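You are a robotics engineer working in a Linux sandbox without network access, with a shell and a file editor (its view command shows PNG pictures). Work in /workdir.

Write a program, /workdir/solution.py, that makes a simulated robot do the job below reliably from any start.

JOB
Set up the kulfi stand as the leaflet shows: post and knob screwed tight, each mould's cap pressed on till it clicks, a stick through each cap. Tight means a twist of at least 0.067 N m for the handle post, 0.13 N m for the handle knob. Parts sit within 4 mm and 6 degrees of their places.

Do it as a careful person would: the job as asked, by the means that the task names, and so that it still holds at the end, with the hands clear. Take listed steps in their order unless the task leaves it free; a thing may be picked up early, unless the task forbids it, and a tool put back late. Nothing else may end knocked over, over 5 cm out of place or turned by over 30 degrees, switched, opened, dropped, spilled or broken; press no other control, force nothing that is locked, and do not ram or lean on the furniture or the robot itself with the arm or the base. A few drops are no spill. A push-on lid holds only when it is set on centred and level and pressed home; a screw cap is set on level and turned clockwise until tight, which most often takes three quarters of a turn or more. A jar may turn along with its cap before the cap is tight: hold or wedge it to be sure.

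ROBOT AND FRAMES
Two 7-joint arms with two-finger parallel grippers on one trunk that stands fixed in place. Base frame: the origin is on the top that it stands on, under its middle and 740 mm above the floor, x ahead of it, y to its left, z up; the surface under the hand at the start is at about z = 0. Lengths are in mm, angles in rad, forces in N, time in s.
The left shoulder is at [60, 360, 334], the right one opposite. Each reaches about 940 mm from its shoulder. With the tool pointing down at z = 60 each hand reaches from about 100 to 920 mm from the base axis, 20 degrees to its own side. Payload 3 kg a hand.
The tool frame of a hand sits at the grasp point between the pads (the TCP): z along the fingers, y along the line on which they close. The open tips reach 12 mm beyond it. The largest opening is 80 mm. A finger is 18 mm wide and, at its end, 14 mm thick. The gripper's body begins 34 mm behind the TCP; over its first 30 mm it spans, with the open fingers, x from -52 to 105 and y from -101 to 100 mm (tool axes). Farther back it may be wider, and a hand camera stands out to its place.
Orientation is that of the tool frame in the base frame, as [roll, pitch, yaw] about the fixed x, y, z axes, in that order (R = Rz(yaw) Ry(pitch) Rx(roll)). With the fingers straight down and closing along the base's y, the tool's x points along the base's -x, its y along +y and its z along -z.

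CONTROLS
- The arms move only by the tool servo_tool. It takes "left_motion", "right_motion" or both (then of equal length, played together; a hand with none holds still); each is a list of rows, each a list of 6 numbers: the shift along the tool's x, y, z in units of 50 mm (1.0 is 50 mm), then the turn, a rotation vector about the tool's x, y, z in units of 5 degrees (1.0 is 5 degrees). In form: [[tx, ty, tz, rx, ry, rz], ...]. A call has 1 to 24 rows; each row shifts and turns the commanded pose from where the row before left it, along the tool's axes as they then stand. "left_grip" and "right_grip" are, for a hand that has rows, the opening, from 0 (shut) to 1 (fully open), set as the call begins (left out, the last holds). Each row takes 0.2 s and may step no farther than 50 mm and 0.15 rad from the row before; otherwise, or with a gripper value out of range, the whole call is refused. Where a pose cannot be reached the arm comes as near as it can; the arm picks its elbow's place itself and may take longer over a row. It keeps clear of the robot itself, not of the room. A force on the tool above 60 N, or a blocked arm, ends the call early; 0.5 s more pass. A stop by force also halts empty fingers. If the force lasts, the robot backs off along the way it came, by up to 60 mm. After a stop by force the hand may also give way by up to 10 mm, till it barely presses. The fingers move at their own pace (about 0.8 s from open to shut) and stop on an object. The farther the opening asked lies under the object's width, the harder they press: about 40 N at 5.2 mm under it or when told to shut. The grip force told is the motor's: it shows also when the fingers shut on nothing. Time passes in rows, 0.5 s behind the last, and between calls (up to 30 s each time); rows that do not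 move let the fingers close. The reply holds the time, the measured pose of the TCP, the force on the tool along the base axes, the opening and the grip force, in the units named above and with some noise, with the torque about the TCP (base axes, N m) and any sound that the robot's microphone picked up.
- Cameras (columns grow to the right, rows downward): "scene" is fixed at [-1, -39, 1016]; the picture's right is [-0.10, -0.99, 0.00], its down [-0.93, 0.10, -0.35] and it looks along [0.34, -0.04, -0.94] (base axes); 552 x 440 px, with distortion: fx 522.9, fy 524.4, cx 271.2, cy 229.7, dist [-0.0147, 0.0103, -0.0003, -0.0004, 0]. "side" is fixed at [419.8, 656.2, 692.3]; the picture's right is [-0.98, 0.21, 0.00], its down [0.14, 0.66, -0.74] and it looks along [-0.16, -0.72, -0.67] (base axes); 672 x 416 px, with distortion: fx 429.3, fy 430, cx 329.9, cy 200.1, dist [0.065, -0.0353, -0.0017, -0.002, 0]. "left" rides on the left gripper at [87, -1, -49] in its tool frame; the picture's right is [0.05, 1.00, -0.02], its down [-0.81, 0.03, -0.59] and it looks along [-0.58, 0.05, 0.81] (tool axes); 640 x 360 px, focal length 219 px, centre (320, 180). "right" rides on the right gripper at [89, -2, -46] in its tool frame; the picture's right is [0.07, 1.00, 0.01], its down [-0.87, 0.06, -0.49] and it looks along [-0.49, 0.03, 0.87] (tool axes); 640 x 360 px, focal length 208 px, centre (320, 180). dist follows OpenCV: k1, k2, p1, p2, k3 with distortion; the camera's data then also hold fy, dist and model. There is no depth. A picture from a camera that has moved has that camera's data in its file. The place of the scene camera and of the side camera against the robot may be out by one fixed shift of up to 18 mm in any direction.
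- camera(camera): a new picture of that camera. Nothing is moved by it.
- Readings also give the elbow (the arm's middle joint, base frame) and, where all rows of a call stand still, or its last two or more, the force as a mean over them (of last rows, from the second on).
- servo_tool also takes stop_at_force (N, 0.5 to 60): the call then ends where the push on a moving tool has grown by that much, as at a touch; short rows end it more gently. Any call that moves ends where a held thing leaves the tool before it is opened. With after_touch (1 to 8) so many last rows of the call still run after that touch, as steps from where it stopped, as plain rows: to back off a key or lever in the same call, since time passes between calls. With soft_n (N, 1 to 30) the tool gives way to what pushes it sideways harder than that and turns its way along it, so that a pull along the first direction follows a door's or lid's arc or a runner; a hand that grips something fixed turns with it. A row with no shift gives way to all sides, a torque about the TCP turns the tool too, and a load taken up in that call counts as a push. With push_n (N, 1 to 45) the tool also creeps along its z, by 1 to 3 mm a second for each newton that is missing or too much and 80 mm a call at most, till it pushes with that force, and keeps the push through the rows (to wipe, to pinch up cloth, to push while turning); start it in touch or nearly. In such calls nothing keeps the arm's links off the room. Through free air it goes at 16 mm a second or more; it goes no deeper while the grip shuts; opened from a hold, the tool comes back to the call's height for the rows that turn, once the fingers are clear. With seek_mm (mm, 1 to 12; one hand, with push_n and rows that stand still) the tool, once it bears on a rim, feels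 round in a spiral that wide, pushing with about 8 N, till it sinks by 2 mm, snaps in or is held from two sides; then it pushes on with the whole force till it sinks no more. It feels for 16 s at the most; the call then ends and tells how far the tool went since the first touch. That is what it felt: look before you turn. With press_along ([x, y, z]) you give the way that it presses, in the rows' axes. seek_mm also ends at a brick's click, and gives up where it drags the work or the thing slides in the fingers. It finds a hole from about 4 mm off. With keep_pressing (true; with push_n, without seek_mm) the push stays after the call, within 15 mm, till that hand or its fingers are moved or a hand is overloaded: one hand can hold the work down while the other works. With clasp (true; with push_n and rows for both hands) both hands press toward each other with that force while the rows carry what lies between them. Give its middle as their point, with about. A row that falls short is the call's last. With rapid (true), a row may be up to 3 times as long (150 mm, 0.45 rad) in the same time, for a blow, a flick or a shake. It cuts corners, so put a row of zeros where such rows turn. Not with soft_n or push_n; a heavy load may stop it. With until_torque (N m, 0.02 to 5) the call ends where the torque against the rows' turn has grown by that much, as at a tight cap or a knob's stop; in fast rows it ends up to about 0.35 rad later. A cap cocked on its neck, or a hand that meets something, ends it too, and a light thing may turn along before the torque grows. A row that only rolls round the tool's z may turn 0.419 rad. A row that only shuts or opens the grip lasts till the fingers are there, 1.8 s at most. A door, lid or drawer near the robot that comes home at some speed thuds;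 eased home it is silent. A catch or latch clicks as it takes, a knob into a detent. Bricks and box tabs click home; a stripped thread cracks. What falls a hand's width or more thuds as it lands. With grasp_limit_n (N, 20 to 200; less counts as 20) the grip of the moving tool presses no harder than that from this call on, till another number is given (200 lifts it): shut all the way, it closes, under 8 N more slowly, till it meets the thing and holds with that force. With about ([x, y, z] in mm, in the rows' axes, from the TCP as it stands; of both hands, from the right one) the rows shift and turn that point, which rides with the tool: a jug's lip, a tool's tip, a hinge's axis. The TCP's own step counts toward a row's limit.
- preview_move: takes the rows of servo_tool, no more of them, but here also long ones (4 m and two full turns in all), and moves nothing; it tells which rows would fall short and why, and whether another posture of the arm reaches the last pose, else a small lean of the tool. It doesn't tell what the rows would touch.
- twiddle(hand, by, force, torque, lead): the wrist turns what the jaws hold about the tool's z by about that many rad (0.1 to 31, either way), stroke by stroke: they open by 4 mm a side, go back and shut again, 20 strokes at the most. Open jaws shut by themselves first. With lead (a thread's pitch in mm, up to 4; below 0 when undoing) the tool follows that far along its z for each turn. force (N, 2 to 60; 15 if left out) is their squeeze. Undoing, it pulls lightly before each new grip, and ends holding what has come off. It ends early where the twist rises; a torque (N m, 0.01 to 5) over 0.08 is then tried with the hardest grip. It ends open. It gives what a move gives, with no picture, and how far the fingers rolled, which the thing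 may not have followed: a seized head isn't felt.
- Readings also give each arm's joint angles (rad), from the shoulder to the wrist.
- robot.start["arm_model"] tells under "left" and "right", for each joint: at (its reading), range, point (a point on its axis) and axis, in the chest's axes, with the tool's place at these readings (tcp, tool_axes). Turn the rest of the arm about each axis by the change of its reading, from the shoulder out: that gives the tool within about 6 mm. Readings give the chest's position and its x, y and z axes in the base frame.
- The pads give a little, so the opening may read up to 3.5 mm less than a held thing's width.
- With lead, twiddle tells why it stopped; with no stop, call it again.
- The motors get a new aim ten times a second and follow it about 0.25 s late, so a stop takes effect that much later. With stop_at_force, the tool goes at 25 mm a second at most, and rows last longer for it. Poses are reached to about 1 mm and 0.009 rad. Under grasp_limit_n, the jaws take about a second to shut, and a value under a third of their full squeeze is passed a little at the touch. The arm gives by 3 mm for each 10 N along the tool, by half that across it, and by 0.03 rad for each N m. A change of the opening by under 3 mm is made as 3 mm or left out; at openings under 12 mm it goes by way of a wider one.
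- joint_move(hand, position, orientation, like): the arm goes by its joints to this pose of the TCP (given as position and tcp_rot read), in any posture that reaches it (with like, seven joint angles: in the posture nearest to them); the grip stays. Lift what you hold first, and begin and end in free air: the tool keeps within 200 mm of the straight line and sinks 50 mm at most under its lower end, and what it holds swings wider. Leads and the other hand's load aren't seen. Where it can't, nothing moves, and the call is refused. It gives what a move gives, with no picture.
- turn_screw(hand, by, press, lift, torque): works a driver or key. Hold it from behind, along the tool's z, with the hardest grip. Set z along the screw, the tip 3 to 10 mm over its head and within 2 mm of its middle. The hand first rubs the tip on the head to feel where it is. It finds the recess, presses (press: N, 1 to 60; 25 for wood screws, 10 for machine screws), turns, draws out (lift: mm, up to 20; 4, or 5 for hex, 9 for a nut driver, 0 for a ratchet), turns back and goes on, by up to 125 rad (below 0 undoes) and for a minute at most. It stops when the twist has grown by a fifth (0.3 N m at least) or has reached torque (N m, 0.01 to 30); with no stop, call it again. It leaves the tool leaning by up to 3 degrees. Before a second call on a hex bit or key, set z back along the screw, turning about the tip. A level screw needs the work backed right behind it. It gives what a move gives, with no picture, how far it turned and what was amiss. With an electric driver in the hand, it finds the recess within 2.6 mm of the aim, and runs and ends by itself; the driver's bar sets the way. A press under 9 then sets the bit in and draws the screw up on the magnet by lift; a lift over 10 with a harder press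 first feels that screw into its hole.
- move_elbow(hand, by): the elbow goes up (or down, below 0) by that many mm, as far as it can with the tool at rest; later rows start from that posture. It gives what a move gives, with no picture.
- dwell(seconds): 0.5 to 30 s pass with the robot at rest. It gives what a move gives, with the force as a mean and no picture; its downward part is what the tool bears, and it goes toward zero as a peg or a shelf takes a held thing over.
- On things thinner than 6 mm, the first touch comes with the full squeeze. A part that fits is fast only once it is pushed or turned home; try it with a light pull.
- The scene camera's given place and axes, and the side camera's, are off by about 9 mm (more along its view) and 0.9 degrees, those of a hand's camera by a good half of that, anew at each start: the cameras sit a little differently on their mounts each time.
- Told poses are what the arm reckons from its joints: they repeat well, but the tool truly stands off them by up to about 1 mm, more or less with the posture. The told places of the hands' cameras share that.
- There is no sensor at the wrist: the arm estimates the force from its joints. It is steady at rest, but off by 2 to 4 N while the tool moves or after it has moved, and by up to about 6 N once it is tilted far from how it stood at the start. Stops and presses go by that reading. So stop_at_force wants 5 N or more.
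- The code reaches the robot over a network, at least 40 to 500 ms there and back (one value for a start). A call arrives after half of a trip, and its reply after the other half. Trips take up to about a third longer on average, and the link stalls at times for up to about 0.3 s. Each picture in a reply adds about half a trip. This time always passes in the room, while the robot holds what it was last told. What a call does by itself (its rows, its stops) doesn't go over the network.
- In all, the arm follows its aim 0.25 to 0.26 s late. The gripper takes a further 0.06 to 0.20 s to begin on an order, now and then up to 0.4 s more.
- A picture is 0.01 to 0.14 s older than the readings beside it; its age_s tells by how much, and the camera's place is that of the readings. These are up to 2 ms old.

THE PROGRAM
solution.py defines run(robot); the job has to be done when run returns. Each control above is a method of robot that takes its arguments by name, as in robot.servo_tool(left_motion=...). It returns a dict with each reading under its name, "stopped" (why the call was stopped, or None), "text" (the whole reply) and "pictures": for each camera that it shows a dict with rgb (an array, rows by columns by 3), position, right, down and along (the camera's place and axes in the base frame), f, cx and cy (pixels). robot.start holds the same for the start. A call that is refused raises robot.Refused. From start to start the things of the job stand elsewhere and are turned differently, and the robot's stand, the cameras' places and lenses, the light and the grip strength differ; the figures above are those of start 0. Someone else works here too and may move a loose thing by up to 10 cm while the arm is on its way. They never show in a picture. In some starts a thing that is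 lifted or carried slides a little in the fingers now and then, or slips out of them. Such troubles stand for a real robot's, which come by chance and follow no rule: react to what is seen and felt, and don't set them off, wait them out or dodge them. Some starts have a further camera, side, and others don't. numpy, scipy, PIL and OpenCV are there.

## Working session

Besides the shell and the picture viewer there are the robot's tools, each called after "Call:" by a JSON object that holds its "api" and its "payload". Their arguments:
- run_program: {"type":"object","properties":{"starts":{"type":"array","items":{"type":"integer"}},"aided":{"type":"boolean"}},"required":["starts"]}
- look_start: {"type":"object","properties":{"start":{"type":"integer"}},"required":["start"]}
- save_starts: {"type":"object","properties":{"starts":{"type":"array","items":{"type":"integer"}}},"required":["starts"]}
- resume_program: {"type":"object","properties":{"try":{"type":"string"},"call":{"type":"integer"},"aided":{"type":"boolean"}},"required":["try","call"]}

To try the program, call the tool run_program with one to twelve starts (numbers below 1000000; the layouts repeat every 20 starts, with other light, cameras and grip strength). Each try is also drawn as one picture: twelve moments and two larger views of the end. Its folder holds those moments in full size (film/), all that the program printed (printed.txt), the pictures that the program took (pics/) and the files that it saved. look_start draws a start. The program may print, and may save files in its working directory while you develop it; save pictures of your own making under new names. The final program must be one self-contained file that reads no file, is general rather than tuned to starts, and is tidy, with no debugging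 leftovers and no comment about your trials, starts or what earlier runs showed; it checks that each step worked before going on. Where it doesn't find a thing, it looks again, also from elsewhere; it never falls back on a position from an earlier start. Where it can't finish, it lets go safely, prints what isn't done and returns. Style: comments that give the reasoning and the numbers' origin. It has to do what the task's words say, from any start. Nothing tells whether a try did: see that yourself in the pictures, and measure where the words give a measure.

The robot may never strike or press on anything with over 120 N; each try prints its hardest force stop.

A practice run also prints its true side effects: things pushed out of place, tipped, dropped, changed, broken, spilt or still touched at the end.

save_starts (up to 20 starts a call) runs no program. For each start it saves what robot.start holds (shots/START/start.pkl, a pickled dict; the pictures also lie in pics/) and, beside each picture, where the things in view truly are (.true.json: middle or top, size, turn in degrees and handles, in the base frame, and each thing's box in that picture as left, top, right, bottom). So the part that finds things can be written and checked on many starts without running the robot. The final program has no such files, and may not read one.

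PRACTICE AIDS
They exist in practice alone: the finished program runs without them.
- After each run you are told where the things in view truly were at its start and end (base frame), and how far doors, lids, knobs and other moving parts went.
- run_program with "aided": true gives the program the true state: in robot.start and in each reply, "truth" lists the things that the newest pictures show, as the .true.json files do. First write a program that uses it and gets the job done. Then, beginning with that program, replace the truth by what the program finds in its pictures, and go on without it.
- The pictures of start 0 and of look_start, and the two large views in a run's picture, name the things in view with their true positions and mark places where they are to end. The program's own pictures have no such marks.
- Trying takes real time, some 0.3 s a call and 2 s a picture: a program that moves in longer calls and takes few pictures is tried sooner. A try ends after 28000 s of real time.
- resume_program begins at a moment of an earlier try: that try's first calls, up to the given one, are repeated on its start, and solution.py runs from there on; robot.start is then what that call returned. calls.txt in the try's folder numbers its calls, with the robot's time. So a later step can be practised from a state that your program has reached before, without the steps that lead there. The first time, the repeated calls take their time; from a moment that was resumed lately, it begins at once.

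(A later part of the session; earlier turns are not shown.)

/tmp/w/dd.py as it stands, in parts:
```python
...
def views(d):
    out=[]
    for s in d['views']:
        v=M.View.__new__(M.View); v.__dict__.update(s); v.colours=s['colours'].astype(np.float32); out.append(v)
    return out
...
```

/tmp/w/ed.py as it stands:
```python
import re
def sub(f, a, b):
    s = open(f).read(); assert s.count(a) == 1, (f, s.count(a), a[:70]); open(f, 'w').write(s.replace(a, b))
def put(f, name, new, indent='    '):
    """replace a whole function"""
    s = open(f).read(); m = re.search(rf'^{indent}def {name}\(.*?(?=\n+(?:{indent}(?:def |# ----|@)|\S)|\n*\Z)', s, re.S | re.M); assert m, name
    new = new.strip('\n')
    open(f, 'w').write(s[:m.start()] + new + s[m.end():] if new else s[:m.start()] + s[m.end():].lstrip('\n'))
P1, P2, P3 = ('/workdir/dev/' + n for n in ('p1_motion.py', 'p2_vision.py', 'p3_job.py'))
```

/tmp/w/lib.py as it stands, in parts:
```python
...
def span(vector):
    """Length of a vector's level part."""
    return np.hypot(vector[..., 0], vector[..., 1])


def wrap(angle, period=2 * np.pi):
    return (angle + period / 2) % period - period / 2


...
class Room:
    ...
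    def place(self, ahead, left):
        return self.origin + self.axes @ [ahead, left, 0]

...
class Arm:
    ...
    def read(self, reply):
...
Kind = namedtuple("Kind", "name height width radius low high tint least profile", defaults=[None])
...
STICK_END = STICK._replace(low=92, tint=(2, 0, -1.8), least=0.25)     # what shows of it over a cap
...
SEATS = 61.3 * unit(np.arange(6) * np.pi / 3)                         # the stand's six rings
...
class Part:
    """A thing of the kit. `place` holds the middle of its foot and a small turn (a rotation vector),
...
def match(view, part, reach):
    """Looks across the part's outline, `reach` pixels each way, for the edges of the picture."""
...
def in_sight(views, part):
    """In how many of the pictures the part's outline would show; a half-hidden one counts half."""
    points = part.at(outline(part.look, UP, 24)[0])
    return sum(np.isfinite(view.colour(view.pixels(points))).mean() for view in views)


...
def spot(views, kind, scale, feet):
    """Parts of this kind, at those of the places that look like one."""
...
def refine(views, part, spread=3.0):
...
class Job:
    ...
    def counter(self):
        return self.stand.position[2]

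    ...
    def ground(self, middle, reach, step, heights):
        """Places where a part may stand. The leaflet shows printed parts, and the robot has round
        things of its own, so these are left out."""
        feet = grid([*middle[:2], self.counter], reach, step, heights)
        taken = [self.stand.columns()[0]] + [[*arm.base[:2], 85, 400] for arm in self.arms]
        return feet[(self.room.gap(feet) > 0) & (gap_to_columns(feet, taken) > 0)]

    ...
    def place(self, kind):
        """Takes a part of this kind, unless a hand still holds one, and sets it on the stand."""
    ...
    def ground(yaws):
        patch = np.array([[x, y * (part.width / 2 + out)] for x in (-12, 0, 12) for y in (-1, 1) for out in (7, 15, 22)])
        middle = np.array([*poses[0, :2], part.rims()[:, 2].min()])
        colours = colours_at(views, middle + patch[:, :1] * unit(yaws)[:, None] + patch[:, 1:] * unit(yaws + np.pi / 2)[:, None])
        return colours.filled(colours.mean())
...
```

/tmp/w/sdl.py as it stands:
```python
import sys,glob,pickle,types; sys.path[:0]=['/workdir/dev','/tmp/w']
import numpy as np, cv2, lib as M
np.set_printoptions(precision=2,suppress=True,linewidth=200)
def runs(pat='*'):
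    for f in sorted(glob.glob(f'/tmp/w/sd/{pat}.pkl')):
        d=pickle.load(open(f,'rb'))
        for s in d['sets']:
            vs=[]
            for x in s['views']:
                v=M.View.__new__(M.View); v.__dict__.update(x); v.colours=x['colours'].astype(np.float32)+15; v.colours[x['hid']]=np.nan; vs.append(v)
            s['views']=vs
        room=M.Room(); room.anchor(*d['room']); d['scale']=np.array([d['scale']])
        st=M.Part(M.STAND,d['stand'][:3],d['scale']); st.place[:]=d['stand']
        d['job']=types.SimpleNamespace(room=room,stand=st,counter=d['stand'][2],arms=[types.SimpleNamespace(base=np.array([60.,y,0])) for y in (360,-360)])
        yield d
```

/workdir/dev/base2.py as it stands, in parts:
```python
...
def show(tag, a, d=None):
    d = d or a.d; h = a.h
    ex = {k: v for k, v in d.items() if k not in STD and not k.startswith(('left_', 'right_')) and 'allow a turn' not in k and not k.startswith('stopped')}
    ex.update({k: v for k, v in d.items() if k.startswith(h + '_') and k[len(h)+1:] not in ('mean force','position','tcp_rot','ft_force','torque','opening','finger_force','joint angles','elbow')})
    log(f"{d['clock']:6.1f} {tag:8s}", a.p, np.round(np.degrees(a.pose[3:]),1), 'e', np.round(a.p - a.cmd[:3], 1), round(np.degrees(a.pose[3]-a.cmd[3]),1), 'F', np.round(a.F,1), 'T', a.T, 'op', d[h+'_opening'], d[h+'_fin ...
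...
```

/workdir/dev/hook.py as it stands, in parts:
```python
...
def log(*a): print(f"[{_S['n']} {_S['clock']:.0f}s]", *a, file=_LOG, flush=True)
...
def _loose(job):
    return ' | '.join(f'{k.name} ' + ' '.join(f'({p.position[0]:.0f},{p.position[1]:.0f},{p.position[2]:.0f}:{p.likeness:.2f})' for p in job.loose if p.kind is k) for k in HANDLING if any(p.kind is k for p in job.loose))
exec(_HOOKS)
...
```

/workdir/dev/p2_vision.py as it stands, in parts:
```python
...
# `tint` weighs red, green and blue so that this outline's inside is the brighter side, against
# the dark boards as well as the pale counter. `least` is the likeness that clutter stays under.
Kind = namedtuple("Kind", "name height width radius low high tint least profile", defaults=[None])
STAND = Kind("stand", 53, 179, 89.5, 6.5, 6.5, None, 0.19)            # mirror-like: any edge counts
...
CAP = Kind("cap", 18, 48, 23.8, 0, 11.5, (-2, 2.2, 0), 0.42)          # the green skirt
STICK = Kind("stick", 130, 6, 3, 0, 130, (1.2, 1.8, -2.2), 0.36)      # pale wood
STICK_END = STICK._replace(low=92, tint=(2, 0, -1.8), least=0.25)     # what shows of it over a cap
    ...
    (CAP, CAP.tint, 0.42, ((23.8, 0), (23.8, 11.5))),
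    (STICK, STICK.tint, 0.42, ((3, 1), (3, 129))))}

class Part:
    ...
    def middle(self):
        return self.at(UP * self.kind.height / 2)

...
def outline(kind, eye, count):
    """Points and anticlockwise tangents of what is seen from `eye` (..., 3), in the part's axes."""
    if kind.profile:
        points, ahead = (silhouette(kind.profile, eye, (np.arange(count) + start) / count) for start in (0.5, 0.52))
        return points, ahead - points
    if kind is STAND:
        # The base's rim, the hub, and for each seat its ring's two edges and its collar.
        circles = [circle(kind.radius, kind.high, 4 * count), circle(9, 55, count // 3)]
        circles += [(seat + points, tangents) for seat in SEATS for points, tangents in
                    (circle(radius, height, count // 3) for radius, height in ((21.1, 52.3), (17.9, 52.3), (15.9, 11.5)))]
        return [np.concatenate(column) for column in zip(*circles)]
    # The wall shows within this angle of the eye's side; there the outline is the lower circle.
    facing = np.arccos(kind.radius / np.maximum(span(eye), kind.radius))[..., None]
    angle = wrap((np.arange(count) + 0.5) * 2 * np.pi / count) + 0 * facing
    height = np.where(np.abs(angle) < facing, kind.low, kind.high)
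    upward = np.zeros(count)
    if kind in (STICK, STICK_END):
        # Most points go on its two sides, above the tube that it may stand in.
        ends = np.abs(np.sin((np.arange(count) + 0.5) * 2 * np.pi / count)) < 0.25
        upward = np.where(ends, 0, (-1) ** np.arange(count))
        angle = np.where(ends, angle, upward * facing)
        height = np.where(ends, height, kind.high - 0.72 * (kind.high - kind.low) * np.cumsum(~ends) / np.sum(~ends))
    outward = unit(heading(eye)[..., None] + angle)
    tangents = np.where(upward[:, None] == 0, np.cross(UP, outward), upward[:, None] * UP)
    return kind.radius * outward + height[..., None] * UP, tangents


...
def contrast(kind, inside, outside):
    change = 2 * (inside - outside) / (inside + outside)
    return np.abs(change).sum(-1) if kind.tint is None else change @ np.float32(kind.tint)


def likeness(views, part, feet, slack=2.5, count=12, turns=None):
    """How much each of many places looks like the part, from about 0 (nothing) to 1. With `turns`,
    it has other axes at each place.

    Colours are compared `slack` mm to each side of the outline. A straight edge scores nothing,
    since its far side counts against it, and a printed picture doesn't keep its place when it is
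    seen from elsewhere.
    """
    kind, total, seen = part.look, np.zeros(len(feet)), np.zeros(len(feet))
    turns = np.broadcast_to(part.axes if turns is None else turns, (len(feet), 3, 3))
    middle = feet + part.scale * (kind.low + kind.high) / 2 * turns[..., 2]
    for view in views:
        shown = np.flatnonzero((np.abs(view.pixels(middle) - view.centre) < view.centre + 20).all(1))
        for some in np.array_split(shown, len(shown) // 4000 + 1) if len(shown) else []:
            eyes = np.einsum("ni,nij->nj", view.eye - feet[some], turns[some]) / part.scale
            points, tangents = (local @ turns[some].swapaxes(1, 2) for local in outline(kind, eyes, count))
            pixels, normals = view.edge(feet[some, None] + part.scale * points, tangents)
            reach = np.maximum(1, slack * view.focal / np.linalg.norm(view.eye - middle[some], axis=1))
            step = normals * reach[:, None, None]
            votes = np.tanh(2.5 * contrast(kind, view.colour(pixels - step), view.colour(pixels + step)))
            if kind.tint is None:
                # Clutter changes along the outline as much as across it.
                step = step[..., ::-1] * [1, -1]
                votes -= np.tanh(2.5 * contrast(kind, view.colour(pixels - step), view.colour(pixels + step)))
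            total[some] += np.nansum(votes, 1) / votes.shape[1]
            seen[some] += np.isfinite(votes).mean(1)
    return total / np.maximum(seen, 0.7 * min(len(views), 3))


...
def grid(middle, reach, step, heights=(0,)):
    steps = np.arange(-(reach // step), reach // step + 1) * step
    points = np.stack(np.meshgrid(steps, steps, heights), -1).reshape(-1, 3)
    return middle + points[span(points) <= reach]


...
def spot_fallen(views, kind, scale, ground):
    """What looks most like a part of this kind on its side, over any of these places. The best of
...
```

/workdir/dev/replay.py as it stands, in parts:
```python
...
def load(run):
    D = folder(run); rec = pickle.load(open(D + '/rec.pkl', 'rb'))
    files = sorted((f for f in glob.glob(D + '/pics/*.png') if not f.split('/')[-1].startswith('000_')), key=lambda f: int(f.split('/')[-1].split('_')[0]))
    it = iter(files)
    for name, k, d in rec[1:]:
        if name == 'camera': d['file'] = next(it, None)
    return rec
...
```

View /workdir/v/a.png

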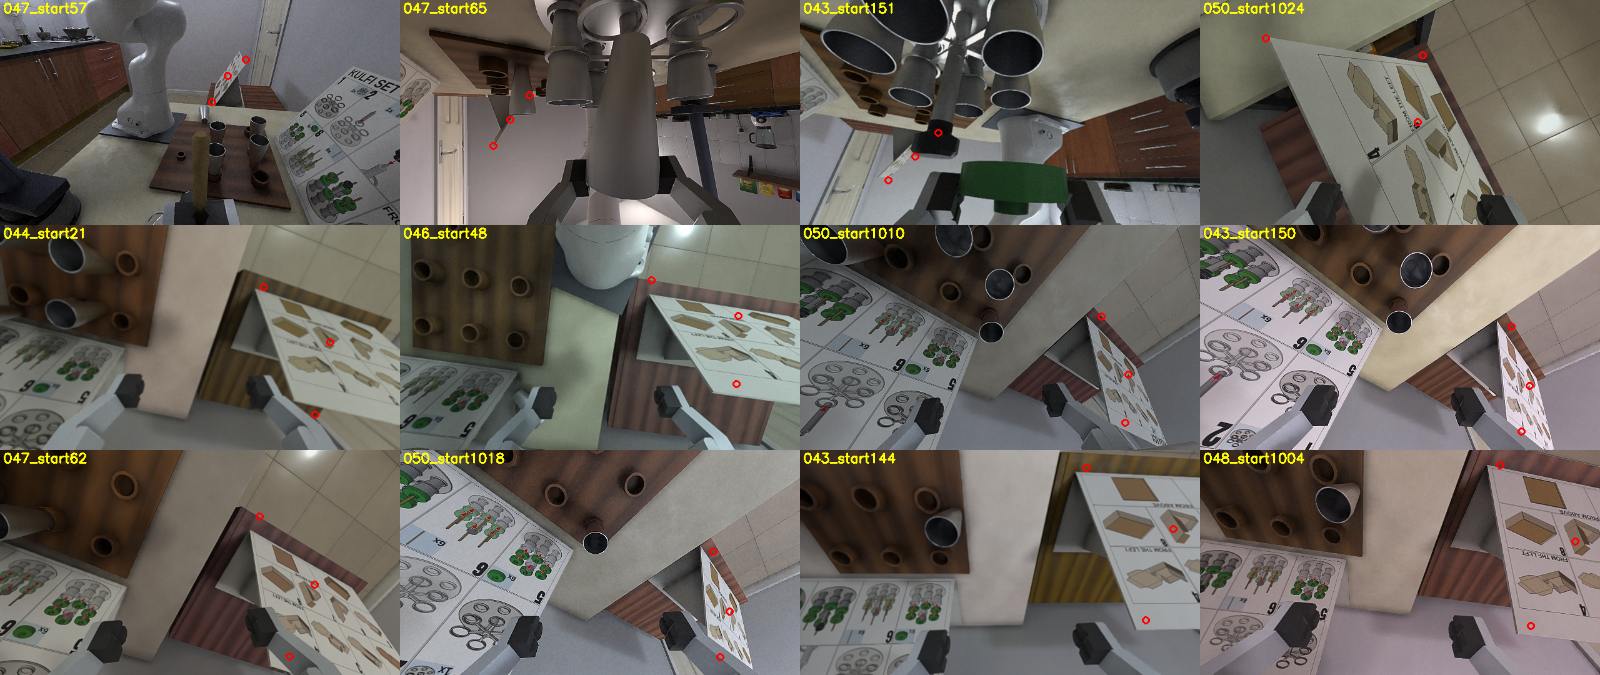

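```bash
mkdir -p /tmp/w/fd && cd /tmp/w && cat > mkfall.py <<'EOF'
import sys,re,glob,pickle,os; sys.path[:0]=['/workdir/dev','/tmp/w']
import numpy as np, replay, lib as M
def arr(s): return np.array([float(x) for x in s.split()])
for D in sorted(glob.glob('/workdir/runs/0[45]*')):
    run=os.path.basename(D)
    if not os.path.exists(D+'/rec.pkl'): continue
    L=open(D+'/log.txt').read()
    if 'note_fallen stick' not in L: continue
    mounts={}
    for h,m,st,sc in re.findall(r'< calibrate (\w+) = \[([^\]]*)\] \[([^\]]*)\] ([\d.]+)',L):
        mounts[h]=arr(m)/[1,1,1,57,57,57]; stand=arr(st); scale=float(sc)
    fs=re.findall(r'< find_stand = \[([^\]]*)\].*room (-?\d+)',L)[-1]
    sv=[(int(n),v.count('V'),arr(p),int(r),res) for n,v,p,r,res in re.findall(r'\[(\d+) \d+s\] < note_fallen stick \(([V,]*)\) \[([^\]]*)\] (\d+) =(.*)',L)]
    rec=replay.load(run); cams=[];n=0
    for name,k,d in rec[1:]:
        if isinstance(d,str): continue
        n+=1
        if name=='camera': cams.append(n)
    out=[]
    for n,k,p,r,res in sv[:22]:
        c=[x for x in cams if x<=n][-k:]
        V=replay.views(M,run,c[0],c[-1],mounts); vs=[]
        for v in V:
            d=dict(v.__dict__); d['hid']=np.isnan(v.colours[...,0]); d['colours']=np.nan_to_num(v.colours-15).astype(np.uint8); tr=d.pop('truth'); vs.append(d)
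        out.append(dict(n=n,middle=p,views=vs,reach=r,res=res,truth=[t for v in V for t in v.truth or []]))
        print(run[4:],n,p.round(),r,re.sub(r'\s+',' ',re.sub(r'ax \[.*?\]','',res)))
    pickle.dump(dict(run=run,stand=stand,scale=scale,room=(arr(fs[0])[:3]*[1,1,0],np.radians(float(fs[1]))),sets=out),open(f'fd/{run}.pkl','wb'))
    if out[0]['truth']: print([t for t in out[0]['truth'] if 'stick' in str(t)][0])
EOF
python3 mkfall.py | grep -v start1024 | cut -c1-200
```

```text
start48 1296 [ 400. -226.    0.] 200  [ 379.03 -139.35 -3.52] l 0.54 F err[ 0. -0.3 0.5]
start48 1306 [ 379. -139.   -4.] 60  [ 379.05 -139.91 -3.42] l 0.59 F err[ 0. -0.9 0.6]
start48 1316 [ 379. -140.   -3.] 60  [ 378.98 -140.19 -3.1 ] l 0.60 F err[-0. -1.2 0.9]
start48 1462 [ 407. -211.    0.] 200  [ 377.73 -134.63 -2.64] l 0.53 F err[-0.3 -0.6 1.4]
start48 1472 [ 378. -135.   -3.] 60  [ 377.68 -134.19 -4.23] l 0.54 F err[-0.3 -0.2 -0.2]
start48 1486 [ 378. -134.   -4.] 60  
start48 1589 [ 245. -119.   -7.] 200  
start48 1603 [ 225. -194.   65.] 200  
start48 1613 [ 370. -158.   65.] 200  
start48 1623 [  79. -230.   65.] 200  
{'name': 'kulfi stick', 'centre': [425.0, -242.0, 67.0], 'size': [6.0, 6.0, 133.0], 'yaw': 104.0, 'tilt': 0, 'foot_top_z': [1.0, 134.0]}
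start50 598 [378. 173.   0.] 200  
start50 607 [435. 282.  65.] 200  
start50 616 [285. 287.  65.] 200  
start50 630 [424. -28.  65.] 200  
start50 640 [274. -23.  65.] 200  
start50 653 [135. 292.  65.] 200  
start50 664 [441. 452.  65.] 200  
start50 676 [291. 457.  65.] 200  
start50 687 [124. -17.  65.] 200  
start50 700 [141. 462.  65.] 200  
start50 711 [ 417. -218.   65.] 200  
start50 904 [291. 457.  65.] 200  
start50 914 [285. 287.  65.] 200  
start50 924 [141. 462.  65.] 200  
start50 934 [441. 452.  65.] 200  
start50 945 [135. 292.  65.] 200  
start50 956 [435. 282.  65.] 200  
start50 969 [274. -23.  65.] 200  
start50 978 [124. -17.  65.] 200  
start50 988 [424. -28.  65.] 200  
start50 997 [ 267. -212.   65.] 200  
start50 1007 [ 117. -207.   65.] 200  
{'name': 'kulfi stick', 'centre': [449.0, -145.0, 70.0], 'size': [6.0, 6.0, 136.0], 'yaw': 89.0, 'tilt': 0, 'foot_top_z': [2.0, 138.0]}
start52 1300 [ 542. -470.    0.] 200  [ 514.07 -525.74 4.37] l 0.56 F err[1.1 8.3 1.4]
start52 1310 [ 514. -526.    4.] 60  [ 511.72 -531.04 4.09] l 0.58 F err[-1.3 3. 1.1]
start52 1319 [ 525. -498.   65.] 200  [ 514.22 -526.3 3.82] l 0.55 F err[1.2 7.7 0.8]
start52 1328 [ 514. -526.    4.] 60  [ 511.7 -531.63 4. ] l 0.57 F err[-1.3 2.4 1. ]
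start52 1337 [ 493. -331.   65.] 200  [ 438.27 -221.54 7.2 ] l 0.54 F err[ 2.3 -3.5 0.2]
start52 1347 [ 438. -222.    7.] 60  [ 435.16 -217.47 7.46] l 0.52 F err[-0.8 0.5 0.5]
start52 1358 [ 512. -532.    4.] 60  [ 511.49 -531.76 4.16] l 0.59 F err[-1.5 2.2 1.2]
start52 1431 [ 435. -217.    7.] 60  [ 435.17 -217.71 8.38] l 0.53 F err[-0.8 0.3 1.4]
{'name': 'kulfi stick', 'centre': [510.0, -235.0, 73.0], 'size': [6.0, 6.0, 138.0], 'yaw': 101.0, 'tilt': 0, 'foot_top_z': [4.0, 142.0]}
start149 1855 [ 370. -135.    0.] 200  [375.84 -49.89 7.96] l 0.79 F err[-0.2 -0.9 1. ]
start149 1865 [376. -50.   8.] 60  [375.8 -49.45 8.9 ] l 0.80 F err[-0.2 -0.5 1.9]
start149 1874 [376. -49.   9.] 60  [375.84 -49.32 7.52] l 0.80 F err[-0.2 -0.3 0.5]
start149 1904 [376. -50.   8.] 60  [375.92 -48.15 8.3 ] l 0.81 F err[-0.1 -0.1 1.3]
start149 2081 [ 390. -107.    0.] 200  [479.13 -89.17 5.93] l 0.81 F err[-0.9 -1.2 0.9]
start149 2090 [479. -89.   6.] 60  [479.87 -88.56 5.75] l 0.84 F err[-0.1 -0.6 0.7]
start149 2100 [480. -89.   6.] 60  [479.98 -88.4 6.12] l 0.83 F err[-0. -0.4 1.1]
start149 2124 [480. -88.   6.] 60  [479.31 -88.91 5.34] l 0.84 F err[-0.7 -0.9 0.3]
{'name': 'kulfi stick', 'centre': [402.0, -98.0, 69.0], 'size': [6.0, 6.0, 128.0], 'yaw': 88.0, 'tilt': 0, 'foot_top_z': [5.0, 133.0]}
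start57 721 [ 422. -204.    0.] 200  [ 384.37 -117.67 5.18] l 0.79 F err[0.4 0.3 1.2]
start57 731 [ 384. -118.    5.] 60  [ 384.29 -117.28 5.34] l 0.82 F err[0.3 0.7 1.3]
start57 746 [ 384. -117.    5.] 60  [ 384.14 -116.95 5.12] l 0.87 F err[0.1 1. 1.1]
{'name': 'kulfi stick', 'centre': [446.0, -155.0, 69.0], 'size': [6.0, 6.0, 136.0], 'yaw': 93.0, 'tilt': 0, 'foot_top_z': [1.0, 137.0]}
start61 1611 [ 441. -397.    0.] 200  [ 373.28 -402.24 3.03] l 0.82 F err[-0.7 -0.2 1. ]
start61 1620 [ 373. -402.    3.] 60  [ 372.96 -402.22 2.73] l 0.81 F err[-1. -0.2 0.7]
start61 1629 [ 373. -402.    3.] 60  [ 373.48 -402.01 2.58] l 0.81 F err[-0.5 -0. 0.6]
start61 1724 [ 441. -397.    0.] 200  [ 442.96 -374.35 3.94] l 0.78 F err[-0. -0.3 1.9]
start61 1735 [ 443. -374.    4.] 60  [ 442.8 -373.82 3.8 ] l 0.78 F err[-0.2 0.2 1.8]
start61 1744 [ 443. -374.    4.] 60  [ 443. -373.75 3.62] l 0.78 F err[0. 0.2 1.6]
start61 1764 [ 443. -374.    4.] 60  [ 443.17 -374.17 3.28] l 0.77 F err[ 0.2 -0.2 1.3]
start61 1847 [ 454. -201.    0.] 200  [443.38 -74.37 -5.05] l 0.76 F err[ 0.4 -0.4 0.9]
start61 1856 [443. -74.  -5.] 60  [443.52 -73.75 -4.91] l 0.79 F err[0.5 0.2 1.1]
start61 1865 [444. -74.  -5.] 60  [443.26 -74.31 -4.4 ] l 0.80 F err[ 0.3 -0.3 1.6]
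{'name': 'kulfi stick', 'centre': [465.0, -222.0, 69.0], 'size': [6.0, 6.0, 139.0], 'yaw': 90.0, 'tilt': 0, 'foot_top_z': [-1.0, 138.0]}
start62 1439 [396. -95.   0.] 200  [418.18 -54.33 6.39] l 0.86 F err[-0.8 -0.3 0.4]
start62 1448 [418. -54.   6.] 60  [417.85 -54.98 7.49] l 0.88 F err[-1.2 -1. 1.5]
start62 1457 [418. -55.   7.] 60  [417.82 -54.77 7.58] l 0.87 F err[-1.2 -0.8 1.6]
start62 1478 [418. -55.   6.] 60  [417.95 -53.95 7.16] l 0.88 F err[-1.1 0.1 1.2]
start62 1521 [ 386. -304.    0.] 200  [ 366.92 -307.52 10.97] l 0.67 F err[-1.1 0.5 2. ]
start62 1530 [ 367. -308.   11.] 60  [ 367.39 -307.27 11.36] l 0.66 F err[-0.6 0.7 2.4]
start62 1544 [ 367. -307.   11.] 60  [ 367.81 -307.08 11.49] l 0.69 F err[-0.2 0.9 2.5]
start62 1670 [409. -48.   0.] 200  [433.37 6.42 1.69] l 0.87 F err[-0.6 -0.6 0.7]
start62 1679 [433.   6.   2.] 60  [433.3 6.88 3.42] l 0.87 F err[-0.7 -0.1 2.4]
start62 1688 [433.   7.   3.] 60  [433.44 6.61 2.08] l 0.88 F err[-0.6 -0.4 1.1]
start62 1750 [286.  16.  -2.] 200  
start62 1764 [249. -56.  65.] 200  
start62 1773 [399. -43.  65.] 200  
start62 1784 [100. -69.  65.] 200  [253.25 11.45 110.83] l 0.50 F 
start62 1797 [253.  11. 111.] 60  
start62 1806 [222. 253.  65.] 200  
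start62 1820 [ 266. -246.   65.] 200  
start62 1833 [372. 266.  65.] 200  
start62 1847 [ 415. -232.   65.] 200  
start62 1860 [ 73. 239.  65.] 200  
start62 1873 [ 117. -259.   65.] 200  
start62 1888 [208. 422.  65.] 200  
{'name': 'kulfi stick', 'centre': [444.0, -141.0, 74.0], 'size': [6.0, 6.0, 136.0], 'yaw': 94.0, 'tilt': 0, 'foot_top_z': [6.0, 142.0]}
start65 1242 [ 462. -410.    0.] 200  [ 342.54 -384.53 8.46] l 0.67 F err[-1.5 0.5 0.5]
start65 1253 [ 343. -385.    8.] 60  [ 342.16 -384.41 8.76] l 0.64 F err[-1.8 0.6 0.8]
start65 1264 [ 342. -384.    9.] 60  [ 342.23 -384.39 8.56] l 0.64 F err[-1.8 0.6 0.6]
start65 1319 [ 462. -410.    0.] 200  
start65 1329 [ 417. -486.   65.] 200  
start65 1392 [ 462. -410.    0.] 200  
start65 1402 [ 417. -486.   65.] 200  
start65 1414 [ 420. -316.   65.] 200  
start65 1424 [ 267. -483.   65.] 200  
start65 1435 [ 270. -313.   65.] 200  
start65 1602 [ 460. -454.    0.] 200  
start65 1612 [ 417. -486.   65.] 200  
{'name': 'kulfi stick', 'centre': [465.0, -245.0, 72.0], 'size': [6.0, 6.0, 134.0], 'yaw': 89.0, 'tilt': 0, 'foot_top_z': [5.0, 139.0]}
start1005 1052 [ 439. -229.    0.] 200  [ 415.58 -215.07 8. ] l 0.84 F 
start1005 1061 [ 416. -215.    8.] 60  [ 415.72 -215.02 8.51] l 0.83 F 
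start1005 1070 [ 416. -215.    9.] 60  [ 415.59 -215.04 8.02] l 0.83 F 
start1012 1022 [ 447. -209.    0.] 200  [ 435.44 -168.53 8.14] l 0.64 F 
start1012 1032 [ 435. -169.    8.] 60  [ 432.95 -163.51 6.87] l 0.67 F 
start1012 1042 [ 433. -164.    7.] 60  [ 433.51 -164.49 7.04] l 0.66 F 
```

```bash
cd /tmp/w && cat > e60.py <<'EOF'
from ed import *
sub(P2,'''# the dark boards as well as the pale counter. `least` is the likeness that clutter stays under.
''','''# the dark boards as well as the pale counter; of two tints the stronger counts. `least` is the
# likeness that clutter stays under.
WOOD = (0.2, 3.2, -1.3), (0.5, 5.5, -6)                               # paler than a board, or yellower than the counter
''')
sub(P2,'''STICK = Kind("stick", 130, 6, 3, 0, 130, (1.2, 1.8, -2.2), 0.36)      # pale wood''','''STICK = Kind("stick", 130, 6, 3, 0, 130, WOOD, 0.45)''')
sub(P2,'''else change @ np.float32(kind.tint)''','''else (change @ np.float32(kind.tint).reshape(-1, 3).T).max(-1)''')
sub(P2,'''        ends = np.abs(np.sin((np.arange(count) + 0.5) * 2 * np.pi / count)) < 0.25
        upward = np.where(ends, 0, (-1) ** np.arange(count))
        angle = np.where(ends, angle, upward * facing)
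        height = np.where(ends, height, kind.high - 0.72 * (kind.high - kind.low) * np.cumsum(~ends) / np.sum(~ends))
''','''        ends = np.abs(np.sin(turn)) < 0.25
        upward = np.where(ends, 0, np.sign(turn))
        angle = np.where(ends, angle, upward * facing)
        height = np.where(ends, height, kind.high - 0.78 * (kind.high - kind.low) * (1 - np.abs(turn) / np.pi))
''')
sub(P2,'''    angle = wrap((np.arange(count) + 0.5) * 2 * np.pi / count) + 0 * facing
''','''    turn = wrap((np.arange(count) + 0.5) * 2 * np.pi / count)
    angle = turn + 0 * facing
''')
sub(P2,'''            total[some] += np.nansum(votes, 1)''','''            if kind.tint is WOOD:
                # A board's edge would pass for one side of a stick, so both sides have to show.
                votes = np.minimum(votes, votes[:, ::-1])
            total[some] += np.nansum(votes, 1)''')
EOF
python3 e60.py && /workdir/dev/build && cat > s5.py <<'EOF'
from sdl import *
import importlib.util,time
O=types.ModuleType('o'); exec(''.join(open(f'/workdir/dev/old6/{p}.py').read() for p in ('p1_motion','p2_vision')),O.__dict__)
R=[]; half=int(sys.argv[1])
for k,d in enumerate(runs()):
    if k%2!=half: continue
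    for s in d['sets']:
        feet=M.Job.ground(d['job'],s['middle'],230,2.5,(8,)); r=dict(run=d['run'],n=s['n'],ever=s['ever'],sticks=[p for p in s['sticks'] if M.span(p-s['middle'])<170 and M.in_sight(s['views'],M.Part(M.STICK,p,d['scale']))>1.9])
        for nm,X in (('old',O),('new',M)): r[nm]=[(p.position,p.likeness) for p in X.spot(s['views'],X.STICK,d['scale'],feet)]
        R.append(r)
pickle.dump(R,open(f's5_{half}.pkl','wb'))
EOF
cat > s6.py <<'EOF'
from sdl import *
R=pickle.load(open('s5_0.pkl','rb'))+pickle.load(open('s5_1.pkl','rb'))
bad={'035_start41','035_start54','035_start56','036_start60','036_start65','036_start69','036_start75'}
for nm in ('old','new'):
    t,e,f,miss=[],[],[],[]
    for r in R:
        for p in r['sticks']:
            c=[(l,M.span(q-p)) for q,l in r[nm] if M.span(q-p)<6]
            if c: t.append(c[0][0]); e.append(c[0][1])
            else: miss.append(f"{r['run'][9:]}:{r['n']}")
        f+=[(round(l,2),r['run'][9:],r['n'],q.round()[:2]) for q,l in r[nm] if r['run'] not in bad and min(M.span(q-p) for p in r['ever'])>6]
    print(nm,len(t),'lik',np.percentile(t,[0,1,2,5,10,50]),'err',np.percentile(e,[50,90,99,100]),'\n miss',len(miss),miss,'\n false',len(f),sorted(f,key=lambda x:-x[0])[:14])
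EOF
export OMP_NUM_THREADS=1; time (python3 s5.py 0 & python3 s5.py 1; wait); python3 s6.py | sed 's/np.float64//g; s/array//g'
```

```text
1958 /tmp/w/lib.py
old 496 lik [0.36 0.4  0.42 0.46 0.5  0.66] err [0.39 1.34 4.99 5.91] 
 miss 26 ['70:592', '70:592', '70:592', '148:704', '148:704', '1016:648', '1016:1083', '1024:823', '1024:823', '1024:1426', '1024:1426', '1024:1426', '1024:1505', '1024:1505', '1024:1505', '1024:1548', '1024:1548', '1024:1548', '1024:1591', '1024:1633', '1024:1633', '1024:1674', '69:697', '69:1454', '1006:1390', '1011:1418'] 
 false 4 [((0.67), '70', 592, ([ 445., -312.])), ((0.62), '70', 592, ([ 444., -353.])), ((0.44), '70', 592, ([ 447., -228.])), ((0.38), '61', 831, ([ 460., -432.]))]
new 518 lik [0.5  0.61 0.64 0.74 0.8  0.89] err [0.44 1.5  4.74 5.96] 
 miss 4 ['70:592', '70:592', '70:592', '1024:1426'] 
 false 23 [((0.86), '70', 592, ([ 445., -312.])), ((0.85), '70', 592, ([ 445., -354.])), ((0.77), '70', 592, ([ 447., -228.])), ((0.54), '142', 1097, ([ 449., -136.])), ((0.53), '61', 831, ([ 460., -432.])), ((0.52), '68', 708, ([ 461., -325.])), ((0.51), '59', 584, ([ 483., -319.])), ((0.5), '1006', 1390, ([447.,  22.])), ((0.49), '148', 1372, ([ 445., -273.])), ((0.49), '1024', 1505, ([465., -25.])), ((0.49), '1015', 1116, ([ 593., -323.])), ((0.48), '1001', 676, ([ 460., -429.])), ((0.48), '147', 669, ([ 466., -400.])), ((0.46), '143', 646, ([ 442., -469.]))]
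real	0m53.111s
user	1m39.911s
sys	0m0.711s
```

```bash
cd /tmp/w && sed -i 's/0, 130, WOOD, 0.45)/0, 130, WOOD, 0.55)/' /workdir/dev/p2_vision.py && /workdir/dev/build && cat > s7.py <<'EOF'
from sdl import *
import re
half=int(sys.argv[1]); k=0
for d in runs('../fd/*'):
    for i,s in enumerate(d['sets']):
        if s['reach']!=200 and not ('1024' in d['run'] and s['res'].strip()) or ('start50' in d['run'] and i>5): continue
        k+=1
        if k%2!=half: continue
        j=d['job']; on=M.grid(j.stand.position,90,3.5,d['scale'][0]*np.array([7,54,90,97]))
        g=np.r_[M.Job.ground(j,s['middle'],s['reach'],2.5,(0,8)),on[M.span(on-s['middle'])<s['reach']]]
        p=M.spot_fallen(s['views'],M.STICK,d['scale'],g)
        tr=[np.array(t['centre']) for t in s['truth'] if 'stick' in t['name'] and t['tilt']>45]
        e=min(tr,key=lambda t:np.linalg.norm(t-p.middle))-p.middle if tr else None
        print(f"{p.likeness:.2f}",d['run'][9:],s['n'],p.middle.round(),'err',e if e is None else e.round(1),'old',re.findall(r' l ([\d.]+)',s['res']),flush=True)
EOF
export OMP_NUM_THREADS=1; time (python3 s7.py 0 > o1.txt & python3 s7.py 1 > o2.txt; wait); cat o1.txt o2.txt | sort -rn | sed 's/  */ /g' | head -40
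```

```text
1958 /tmp/w/lib.py
1.00 61 1724 [ 443. -374. 4.] err [-0. 0.2 -2. ] old ['0.78']
1.00 61 1611 [ 374. -402. 3.] err [ 0.3 0.1 -0.7] old ['0.82']
0.99 62 1521 [ 367. -308. 11.] err [ 1.4 -0.4 -1.5] old ['0.67']
0.99 62 1439 [418. -54. 6.] err [ 0.9 0.4 -0.2] old ['0.86']
0.99 61 1847 [ 443. -373. 3.] err [-0. 0.3 -1. ] old ['0.76']
0.99 1005 1052 [ 416. -215. 8.] err None old ['0.84']
0.98 65 1242 [ 344. -385. 8.] err [-0.1 -0.1 -0.3] old ['0.67']
0.98 62 1670 [434. 6. 1.] err [0.4 0.6 0.1] old ['0.87']
0.98 57 721 [ 385. -118. 5.] err [-0.5 -0.1 -1.4] old ['0.79']
0.98 149 1855 [376. -49. 8.] err [-0. 0.3 -0.7] old ['0.79']
0.96 149 2081 [479. -89. 6.] err [ 0.7 1.4 -1.1] old ['0.81']
0.91 48 1462 [ 378. -135. -4.] err [-0.1 0.7 0. ] old ['0.53']
0.90 52 1337 [ 436. -218. 8.] err [ 0. 0.1 -0.7] old ['0.54']
0.85 48 1296 [ 379. -139. -5.] err [-0.2 -0.3 0.9] old ['0.54']
0.77 52 1319 [ 512. -532. 4.] err [ 1.3 -1.9 -1. ] old ['0.55']
0.77 1012 1022 [ 434. -164. 8.] err None old ['0.64']
0.76 52 1300 [ 511. -531. 4.] err [ 1.7 -2.5 -1.5] old ['0.56']
0.55 62 1820 [ 495. -166. 42.] err [-200.6 114. -12.9] old []
0.52 50 640 [271. 160. -4.] err None old []
0.51 65 1435 [ 498. -234. 27.] err [-189.5 94.5 48.9] old []
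0.49 62 1784 [258. 14. 106.] err [ 36.3 -66.2 -77.1] old ['0.50']
0.49 62 1773 [291. 117. 102.] err [ 2.8 -168.8 -73.4] old []
0.45 62 1764 [309. 103. 115.] err [ -14.8 -154.6 -86.2] old []
0.42 1024 1757 [333. 143. 98.] err None old ['0.42']
0.41 62 1860 [ 40. 232. 22.] err [ 253.6 -283.7 6.6] old []
0.40 65 1424 [ 510. -457. 35.] err [-202.1 318.3 41.3] old []
0.39 1024 1866 [281. 520. 3.] err None old ['0.43']
0.38 62 1750 [291. -45. 17.] err [ 2.5 -7.2 12. ] old []
0.38 1024 1877 [289. 521. 3.] err None old ['0.44']
0.38 1024 1856 [293. 521. 3.] err None old ['0.42']
0.37 1024 1806 [366. 236. 3.] err None old ['0.45']
0.37 1024 1685 [430. -9. 9.] err None old []
0.36 1024 1902 [273. 520. 2.] err None old ['0.45']
0.35 65 1402 [ 489. -280. 19.] err [-181.5 141.3 56.8] old []
0.35 65 1329 [ 521. -289. 11.] err [-213.1 150.5 65.5] old []
0.35 62 1873 [294. -75. 17.] err [ 0.4 23.3 12.1] old []
0.33 48 1613 [ 484. -302. -1.] err [-288.3 202.4 108.8] old []
0.33 1024 1783 [332. 235. 3.] err None old ['0.48']
0.32 65 1392 [ 447. -211. 4.] err [-138.7 71.6 72.4] old []
0.32 1024 1794 [377. 237. 5.] err None old ['0.51']
real	1m58.018s
user	3m50.331s
sys	0m1.271s
```

```bash
cd /tmp/w && sed -i 's/(STICK, STICK.tint, 0.42,/(STICK, WOOD, 0.55,/' /workdir/dev/p2_vision.py && cat > s8.py <<'EOF'
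import re,glob,os,numpy as np,collections
np.set_printoptions(precision=2,suppress=True,linewidth=200)
N=collections.defaultdict(list); C=collections.defaultdict(list); T=collections.Counter()
for D in sorted(glob.glob('/workdir/runs/*')):
    run=os.path.basename(D)
    if run[:3] not in ('035','036','043','048','050') or not os.path.exists(D+'/log.txt'): continue
    L=open(D+'/log.txt').read()
    for k,l in re.findall(r'< nearest (\w+) \[.*?\] = \[.*?\] ([\d.]+)',L): N[k].append((float(l),run[9:]))
    for k,l,ok in re.findall(r'< confirm (\w+) .*?= (-?[\d.]+) off.*(True|False)',L): C[k+ok].append((float(l),run[9:]))
    if run[:3]>'040':
        for t in re.findall(r'TROUBLE (.{0,50}).* in (\S+)',L): T[t[0][:50].split(' in ')[0]+' @'+'/'.join(t[1].split('/')[:3])]+=1
for k in N: print(k,len(N[k]),np.percentile([x[0] for x in N[k]],[10,50]),sorted(N[k])[:7])
for k in C: print('confirm',k,len(C[k]),np.percentile([x[0] for x in C[k]],[10,50]),sorted(C[k])[:7])
for t,n in T.most_common(): print(n,t)
EOF
python3 s8.py
```

```text
post 76 [0.89 0.93] [(0.85, '47'), (0.88, '148'), (0.88, '152'), (0.88, '59'), (0.88, '69'), (0.88, '72'), (0.88, '86')]
knob 96 [0.64 0.8 ] [(0.55, '1004'), (0.55, '1004'), (0.56, '1024'), (0.56, '86'), (0.59, '1024'), (0.6, '1004'), (0.61, '1006')]
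mould 330 [0.97 0.98] [(0.6, '1000'), (0.68, '1000'), (0.92, '1028'), (0.92, '68'), (0.93, '71'), (0.94, '1006'), (0.94, '1015')]
cap 335 [0.9  0.98] [(0.73, '144'), (0.81, '1004'), (0.81, '144'), (0.81, '150'), (0.82, '1004'), (0.82, '1024'), (0.82, '70')]
stick 304 [0.51 0.66] [(0.36, '1024'), (0.37, '1024'), (0.38, '69'), (0.4, '1024'), (0.41, '69'), (0.41, '69'), (0.42, '1024')]
confirm postTrue 55 [0. 0.] [(0.0, '1000'), (0.0, '1001'), (0.0, '1002'), (0.0, '1003'), (0.0, '1004'), (0.0, '1005'), (0.0, '1006')]
confirm knobTrue 54 [0. 0.] [(0.0, '1000'), (0.0, '1001'), (0.0, '1002'), (0.0, '1003'), (0.0, '1004'), (0.0, '1005'), (0.0, '1006')]
confirm mouldTrue 321 [0.89 0.98] [(0.83, '1013'), (0.83, '143'), (0.85, '1003'), (0.85, '149'), (0.85, '72'), (0.86, '1004'), (0.86, '142')]
confirm capTrue 310 [0.83 0.89] [(0.71, '1004'), (0.76, '144'), (0.77, '144'), (0.78, '1004'), (0.78, '63'), (0.79, '1017'), (0.79, '65')]
confirm stickTrue 291 [0.62 0.81] [(0.23, '58'), (0.28, '65'), (0.29, '1004'), (0.33, '58'), (0.39, '44'), (0.41, '68'), (0.44, '69')]
confirm stickFalse 2 [-0.08 -0.04] [(-0.09, '70'), (0.01, '144')]
confirm mouldFalse 1 [0.07 0.07] [(0.07, '1000')]
22 no stick was found that a hand can get at @choose_part
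10 the stand is not to be seen @track_stand
8 the left hand can't get at a knob that way @choose_grasp
7 the right hand can't get at a knob that way @choose_grasp
6 a cap is no longer where it was @take
5 the right hand can't get at a cap that way @choose_grasp
5 the hand met nothing where the stand should be @lower
5 a cap is no longer where it was @nearest
3 no free seat was within reach @turn_stand
3 a stick did not go in @add/place
3 stopped @bring/get_clear/rise
3 stopped @bring/travel/_checked_play
3 the grip missed a stick @seize
2 the left arm fell short @take/feel/_checked_play
2 stopped @survey/look_round/look
2 a stick is no longer where it was @nearest
2 the left arm can't roll its forearm there @take
2 the stand has been moved @bring/check
2 stopped @take/_checked_play/play
2 the hand met something beside a stick @seize
1 a cap met the mould's rim @add/place/press_cap
1 a stick is not @add
1 the right arm fell short @survey/look_round/look
1 the left hand can't get at a post that way @choose_grasp
1 the grip missed a knob @take
1 a knob is no longer where it was @nearest
1 a mould is not @add
1 the right arm fell short @seize/_felt/feel
1 the right arm fell short @take/travel/_checked_play
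1 the right arm has no safe way there @bring/get_clear/rise
1 the right hand can't get at a mould that way @choose_grasp
1 the left arm fell short @bring/get_clear/rise
1 the left hand can't get at a stick that way @choose_grasp
```

```bash
cd /tmp/w && /workdir/dev/build && grep -E "track_stand|confirm" /workdir/runs/035_start44/log.txt | tail -2; cat > s9.py <<'EOF'
import sys,re,glob,pickle,os,types; sys.path[:0]=['/workdir/dev','/tmp/w']
import numpy as np, replay
src=open('lib.py').read()
def mod(s): O=types.ModuleType('o'); exec(s,O.__dict__); return O
O=mod(''.join(open(f'/workdir/dev/old6/{p}.py').read() for p in ('p1_motion','p2_vision')))
M=mod(src); P=mod(src.replace('kind.tint is WOOD','kind.name == "stick"'))
def arr(s): return np.array([float(x) for x in s.split()])
VAR=[('old',O,(2,0,-1.8)),('same',M,(2,0,-1.8)),('3 pair',P,(*M.WOOD,(3,-3,0))),('3',M,(*M.WOOD,(3,-3,0))),('2',M,((3,0,-2.7),(2,0,0))),('2p',P,((3,0,-2.7),(2,-1,0))),('2q',P,((4,0,-4),(1.5,0,0)))]
R=[]; half=int(sys.argv[1])
for k,D in enumerate(sorted(glob.glob('/workdir/runs/*'))):
    run=os.path.basename(D)
    if k%2!=half or run[:3] not in ('035','036','043','048','050') or not os.path.exists(D+'/rec.pkl'): continue
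    L=open(D+'/log.txt').read()
    if 'confirm stick' not in L: continue
    mounts={}
    for h,m,st,sc in re.findall(r'< calibrate (\w+) = \[([^\]]*)\] \[([^\]]*)\] ([\d.]+)',L): mounts[h]=arr(m)/[1,1,1,57,57,57]; scale=np.array([float(sc)])
    rec=replay.load(run); cams=[];n=0
    for name,k,d in rec[1:]:
        if isinstance(d,str): continue
        n+=1
        if name=='camera': cams.append(n)
    off=np.zeros((6,3)); have=[]; tr=[]
    for line in L.split('\n'):
        if m:=re.match(r'\[(\d+) .*< track_stand \(([V,]*)\) = [\d.]+ \[([^\]]*)\]',line): tr.append((int(m[1]),m[2].count('V'),arr(m[3])))
        if m:=re.match(r'\[(\d+) .*< confirm (mould|cap|stick) \w+ (\d).*? = \S+ off \[([^\]]*)\].*(True|False)',line):
            seat=int(m[3])
            if m[2]!='stick': off[seat]+=arr(m[4])*[1,1,0]*(m[5]=='True'); continue
            if m[5]=='True': have.append(seat)
            for n,c,st in tr[-2:] if tr[-1][1]==3 else tr[-1:]:
                cc=[x for x in cams if x<=n][-c:]; V=replay.views(M,run,cc[0],cc[-1],mounts)
                for s in [seat]+[s for s in range(6) if s not in have and s!=seat][:2]:
                    r=dict(run=run,n=n,c=c,seat=s,true=s in have)
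                    for nm,X,t in VAR:
                        X.STICK_END=X.STICK_END._replace(tint=t); stand=X.Part(X.STAND,st[:3],scale); stand.place[5]=st[3]/57.3
                        foot=scale*(X.SEATS[s]+[0,0,12.3])+off[s]; p=X.Part(X.STICK_END,foot,scale,stand); X.refine(V,p,2); r[nm]=(p.likeness,np.linalg.norm(p.place[:3]-foot))
                    R.append(r)
pickle.dump(R,open(f's9_{half}.pkl','wb'))
EOF
cat > s10.py <<'EOF'
import pickle,numpy as np
np.set_printoptions(precision=2,suppress=True,linewidth=200)
R=pickle.load(open('s9_0.pkl','rb'))+pickle.load(open('s9_1.pkl','rb')); t=np.array([r['true'] for r in R]); print(t.sum(),(~t).sum())
for nm in list(R[0])[5:]:
    x=np.array([r[nm] for r in R]); print(f'{nm:8}','T',np.sort(x[t,0])[[0,1,2,4,8,30,150]],'off',np.percentile(x[t,1],[50,99,100]),'F',np.sort(x[~t,0])[::-1][[0,1,2,4,8,30]])
EOF
export OMP_NUM_THREADS=1; time (python3 s9.py 0 & python3 s9.py 1; wait); python3 s10.py
```

```text
1958 /tmp/w/lib.py
[1223 1645s] < track_stand (V,V) = 0.32 [283.61 109.31  -1.97  10.56] err[0.6 0.3 1. ]
[1223 1645s] < confirm stick right 1 = 0.81 off [-0.18 -1.06 -2.95] err[ 0.3  0.1 -2.1] True
295 462
old      T [0.23 0.28 0.29 0.34 0.44 0.6  0.81] off [2.55 4.18 4.45] F [0.12 0.12 0.11 0.09 0.06 0.04]
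same     T [0.22 0.29 0.29 0.32 0.45 0.62 0.81] off [2.58 4.17 5.21] F [0.14 0.12 0.1  0.1  0.07 0.04]
3 pair   T [0.16 0.47 0.57 0.6  0.68 0.95 0.99] off [2.22 3.97 4.48] F [0.73 0.65 0.6  0.56 0.53 0.45]
3        T [0.32 0.65 0.66 0.68 0.71 0.96 0.99] off [2.22 3.97 4.48] F [0.77 0.67 0.67 0.63 0.62 0.56]
2        T [0.34 0.51 0.58 0.63 0.71 0.92 0.98] off [2.18 3.79 5.17] F [0.43 0.41 0.4  0.39 0.33 0.24]
2p       T [0.08 0.15 0.19 0.46 0.68 0.86 0.95] off [2.37 3.84 4.26] F [0.52 0.3  0.21 0.17 0.13 0.06]
2q       T [0.19 0.2  0.26 0.47 0.67 0.91 0.97] off [2.28 4.19 7.  ] F [0.31 0.31 0.29 0.28 0.23 0.13]
real	1m1.290s
user	1m57.679s
sys	0m1.189s
```

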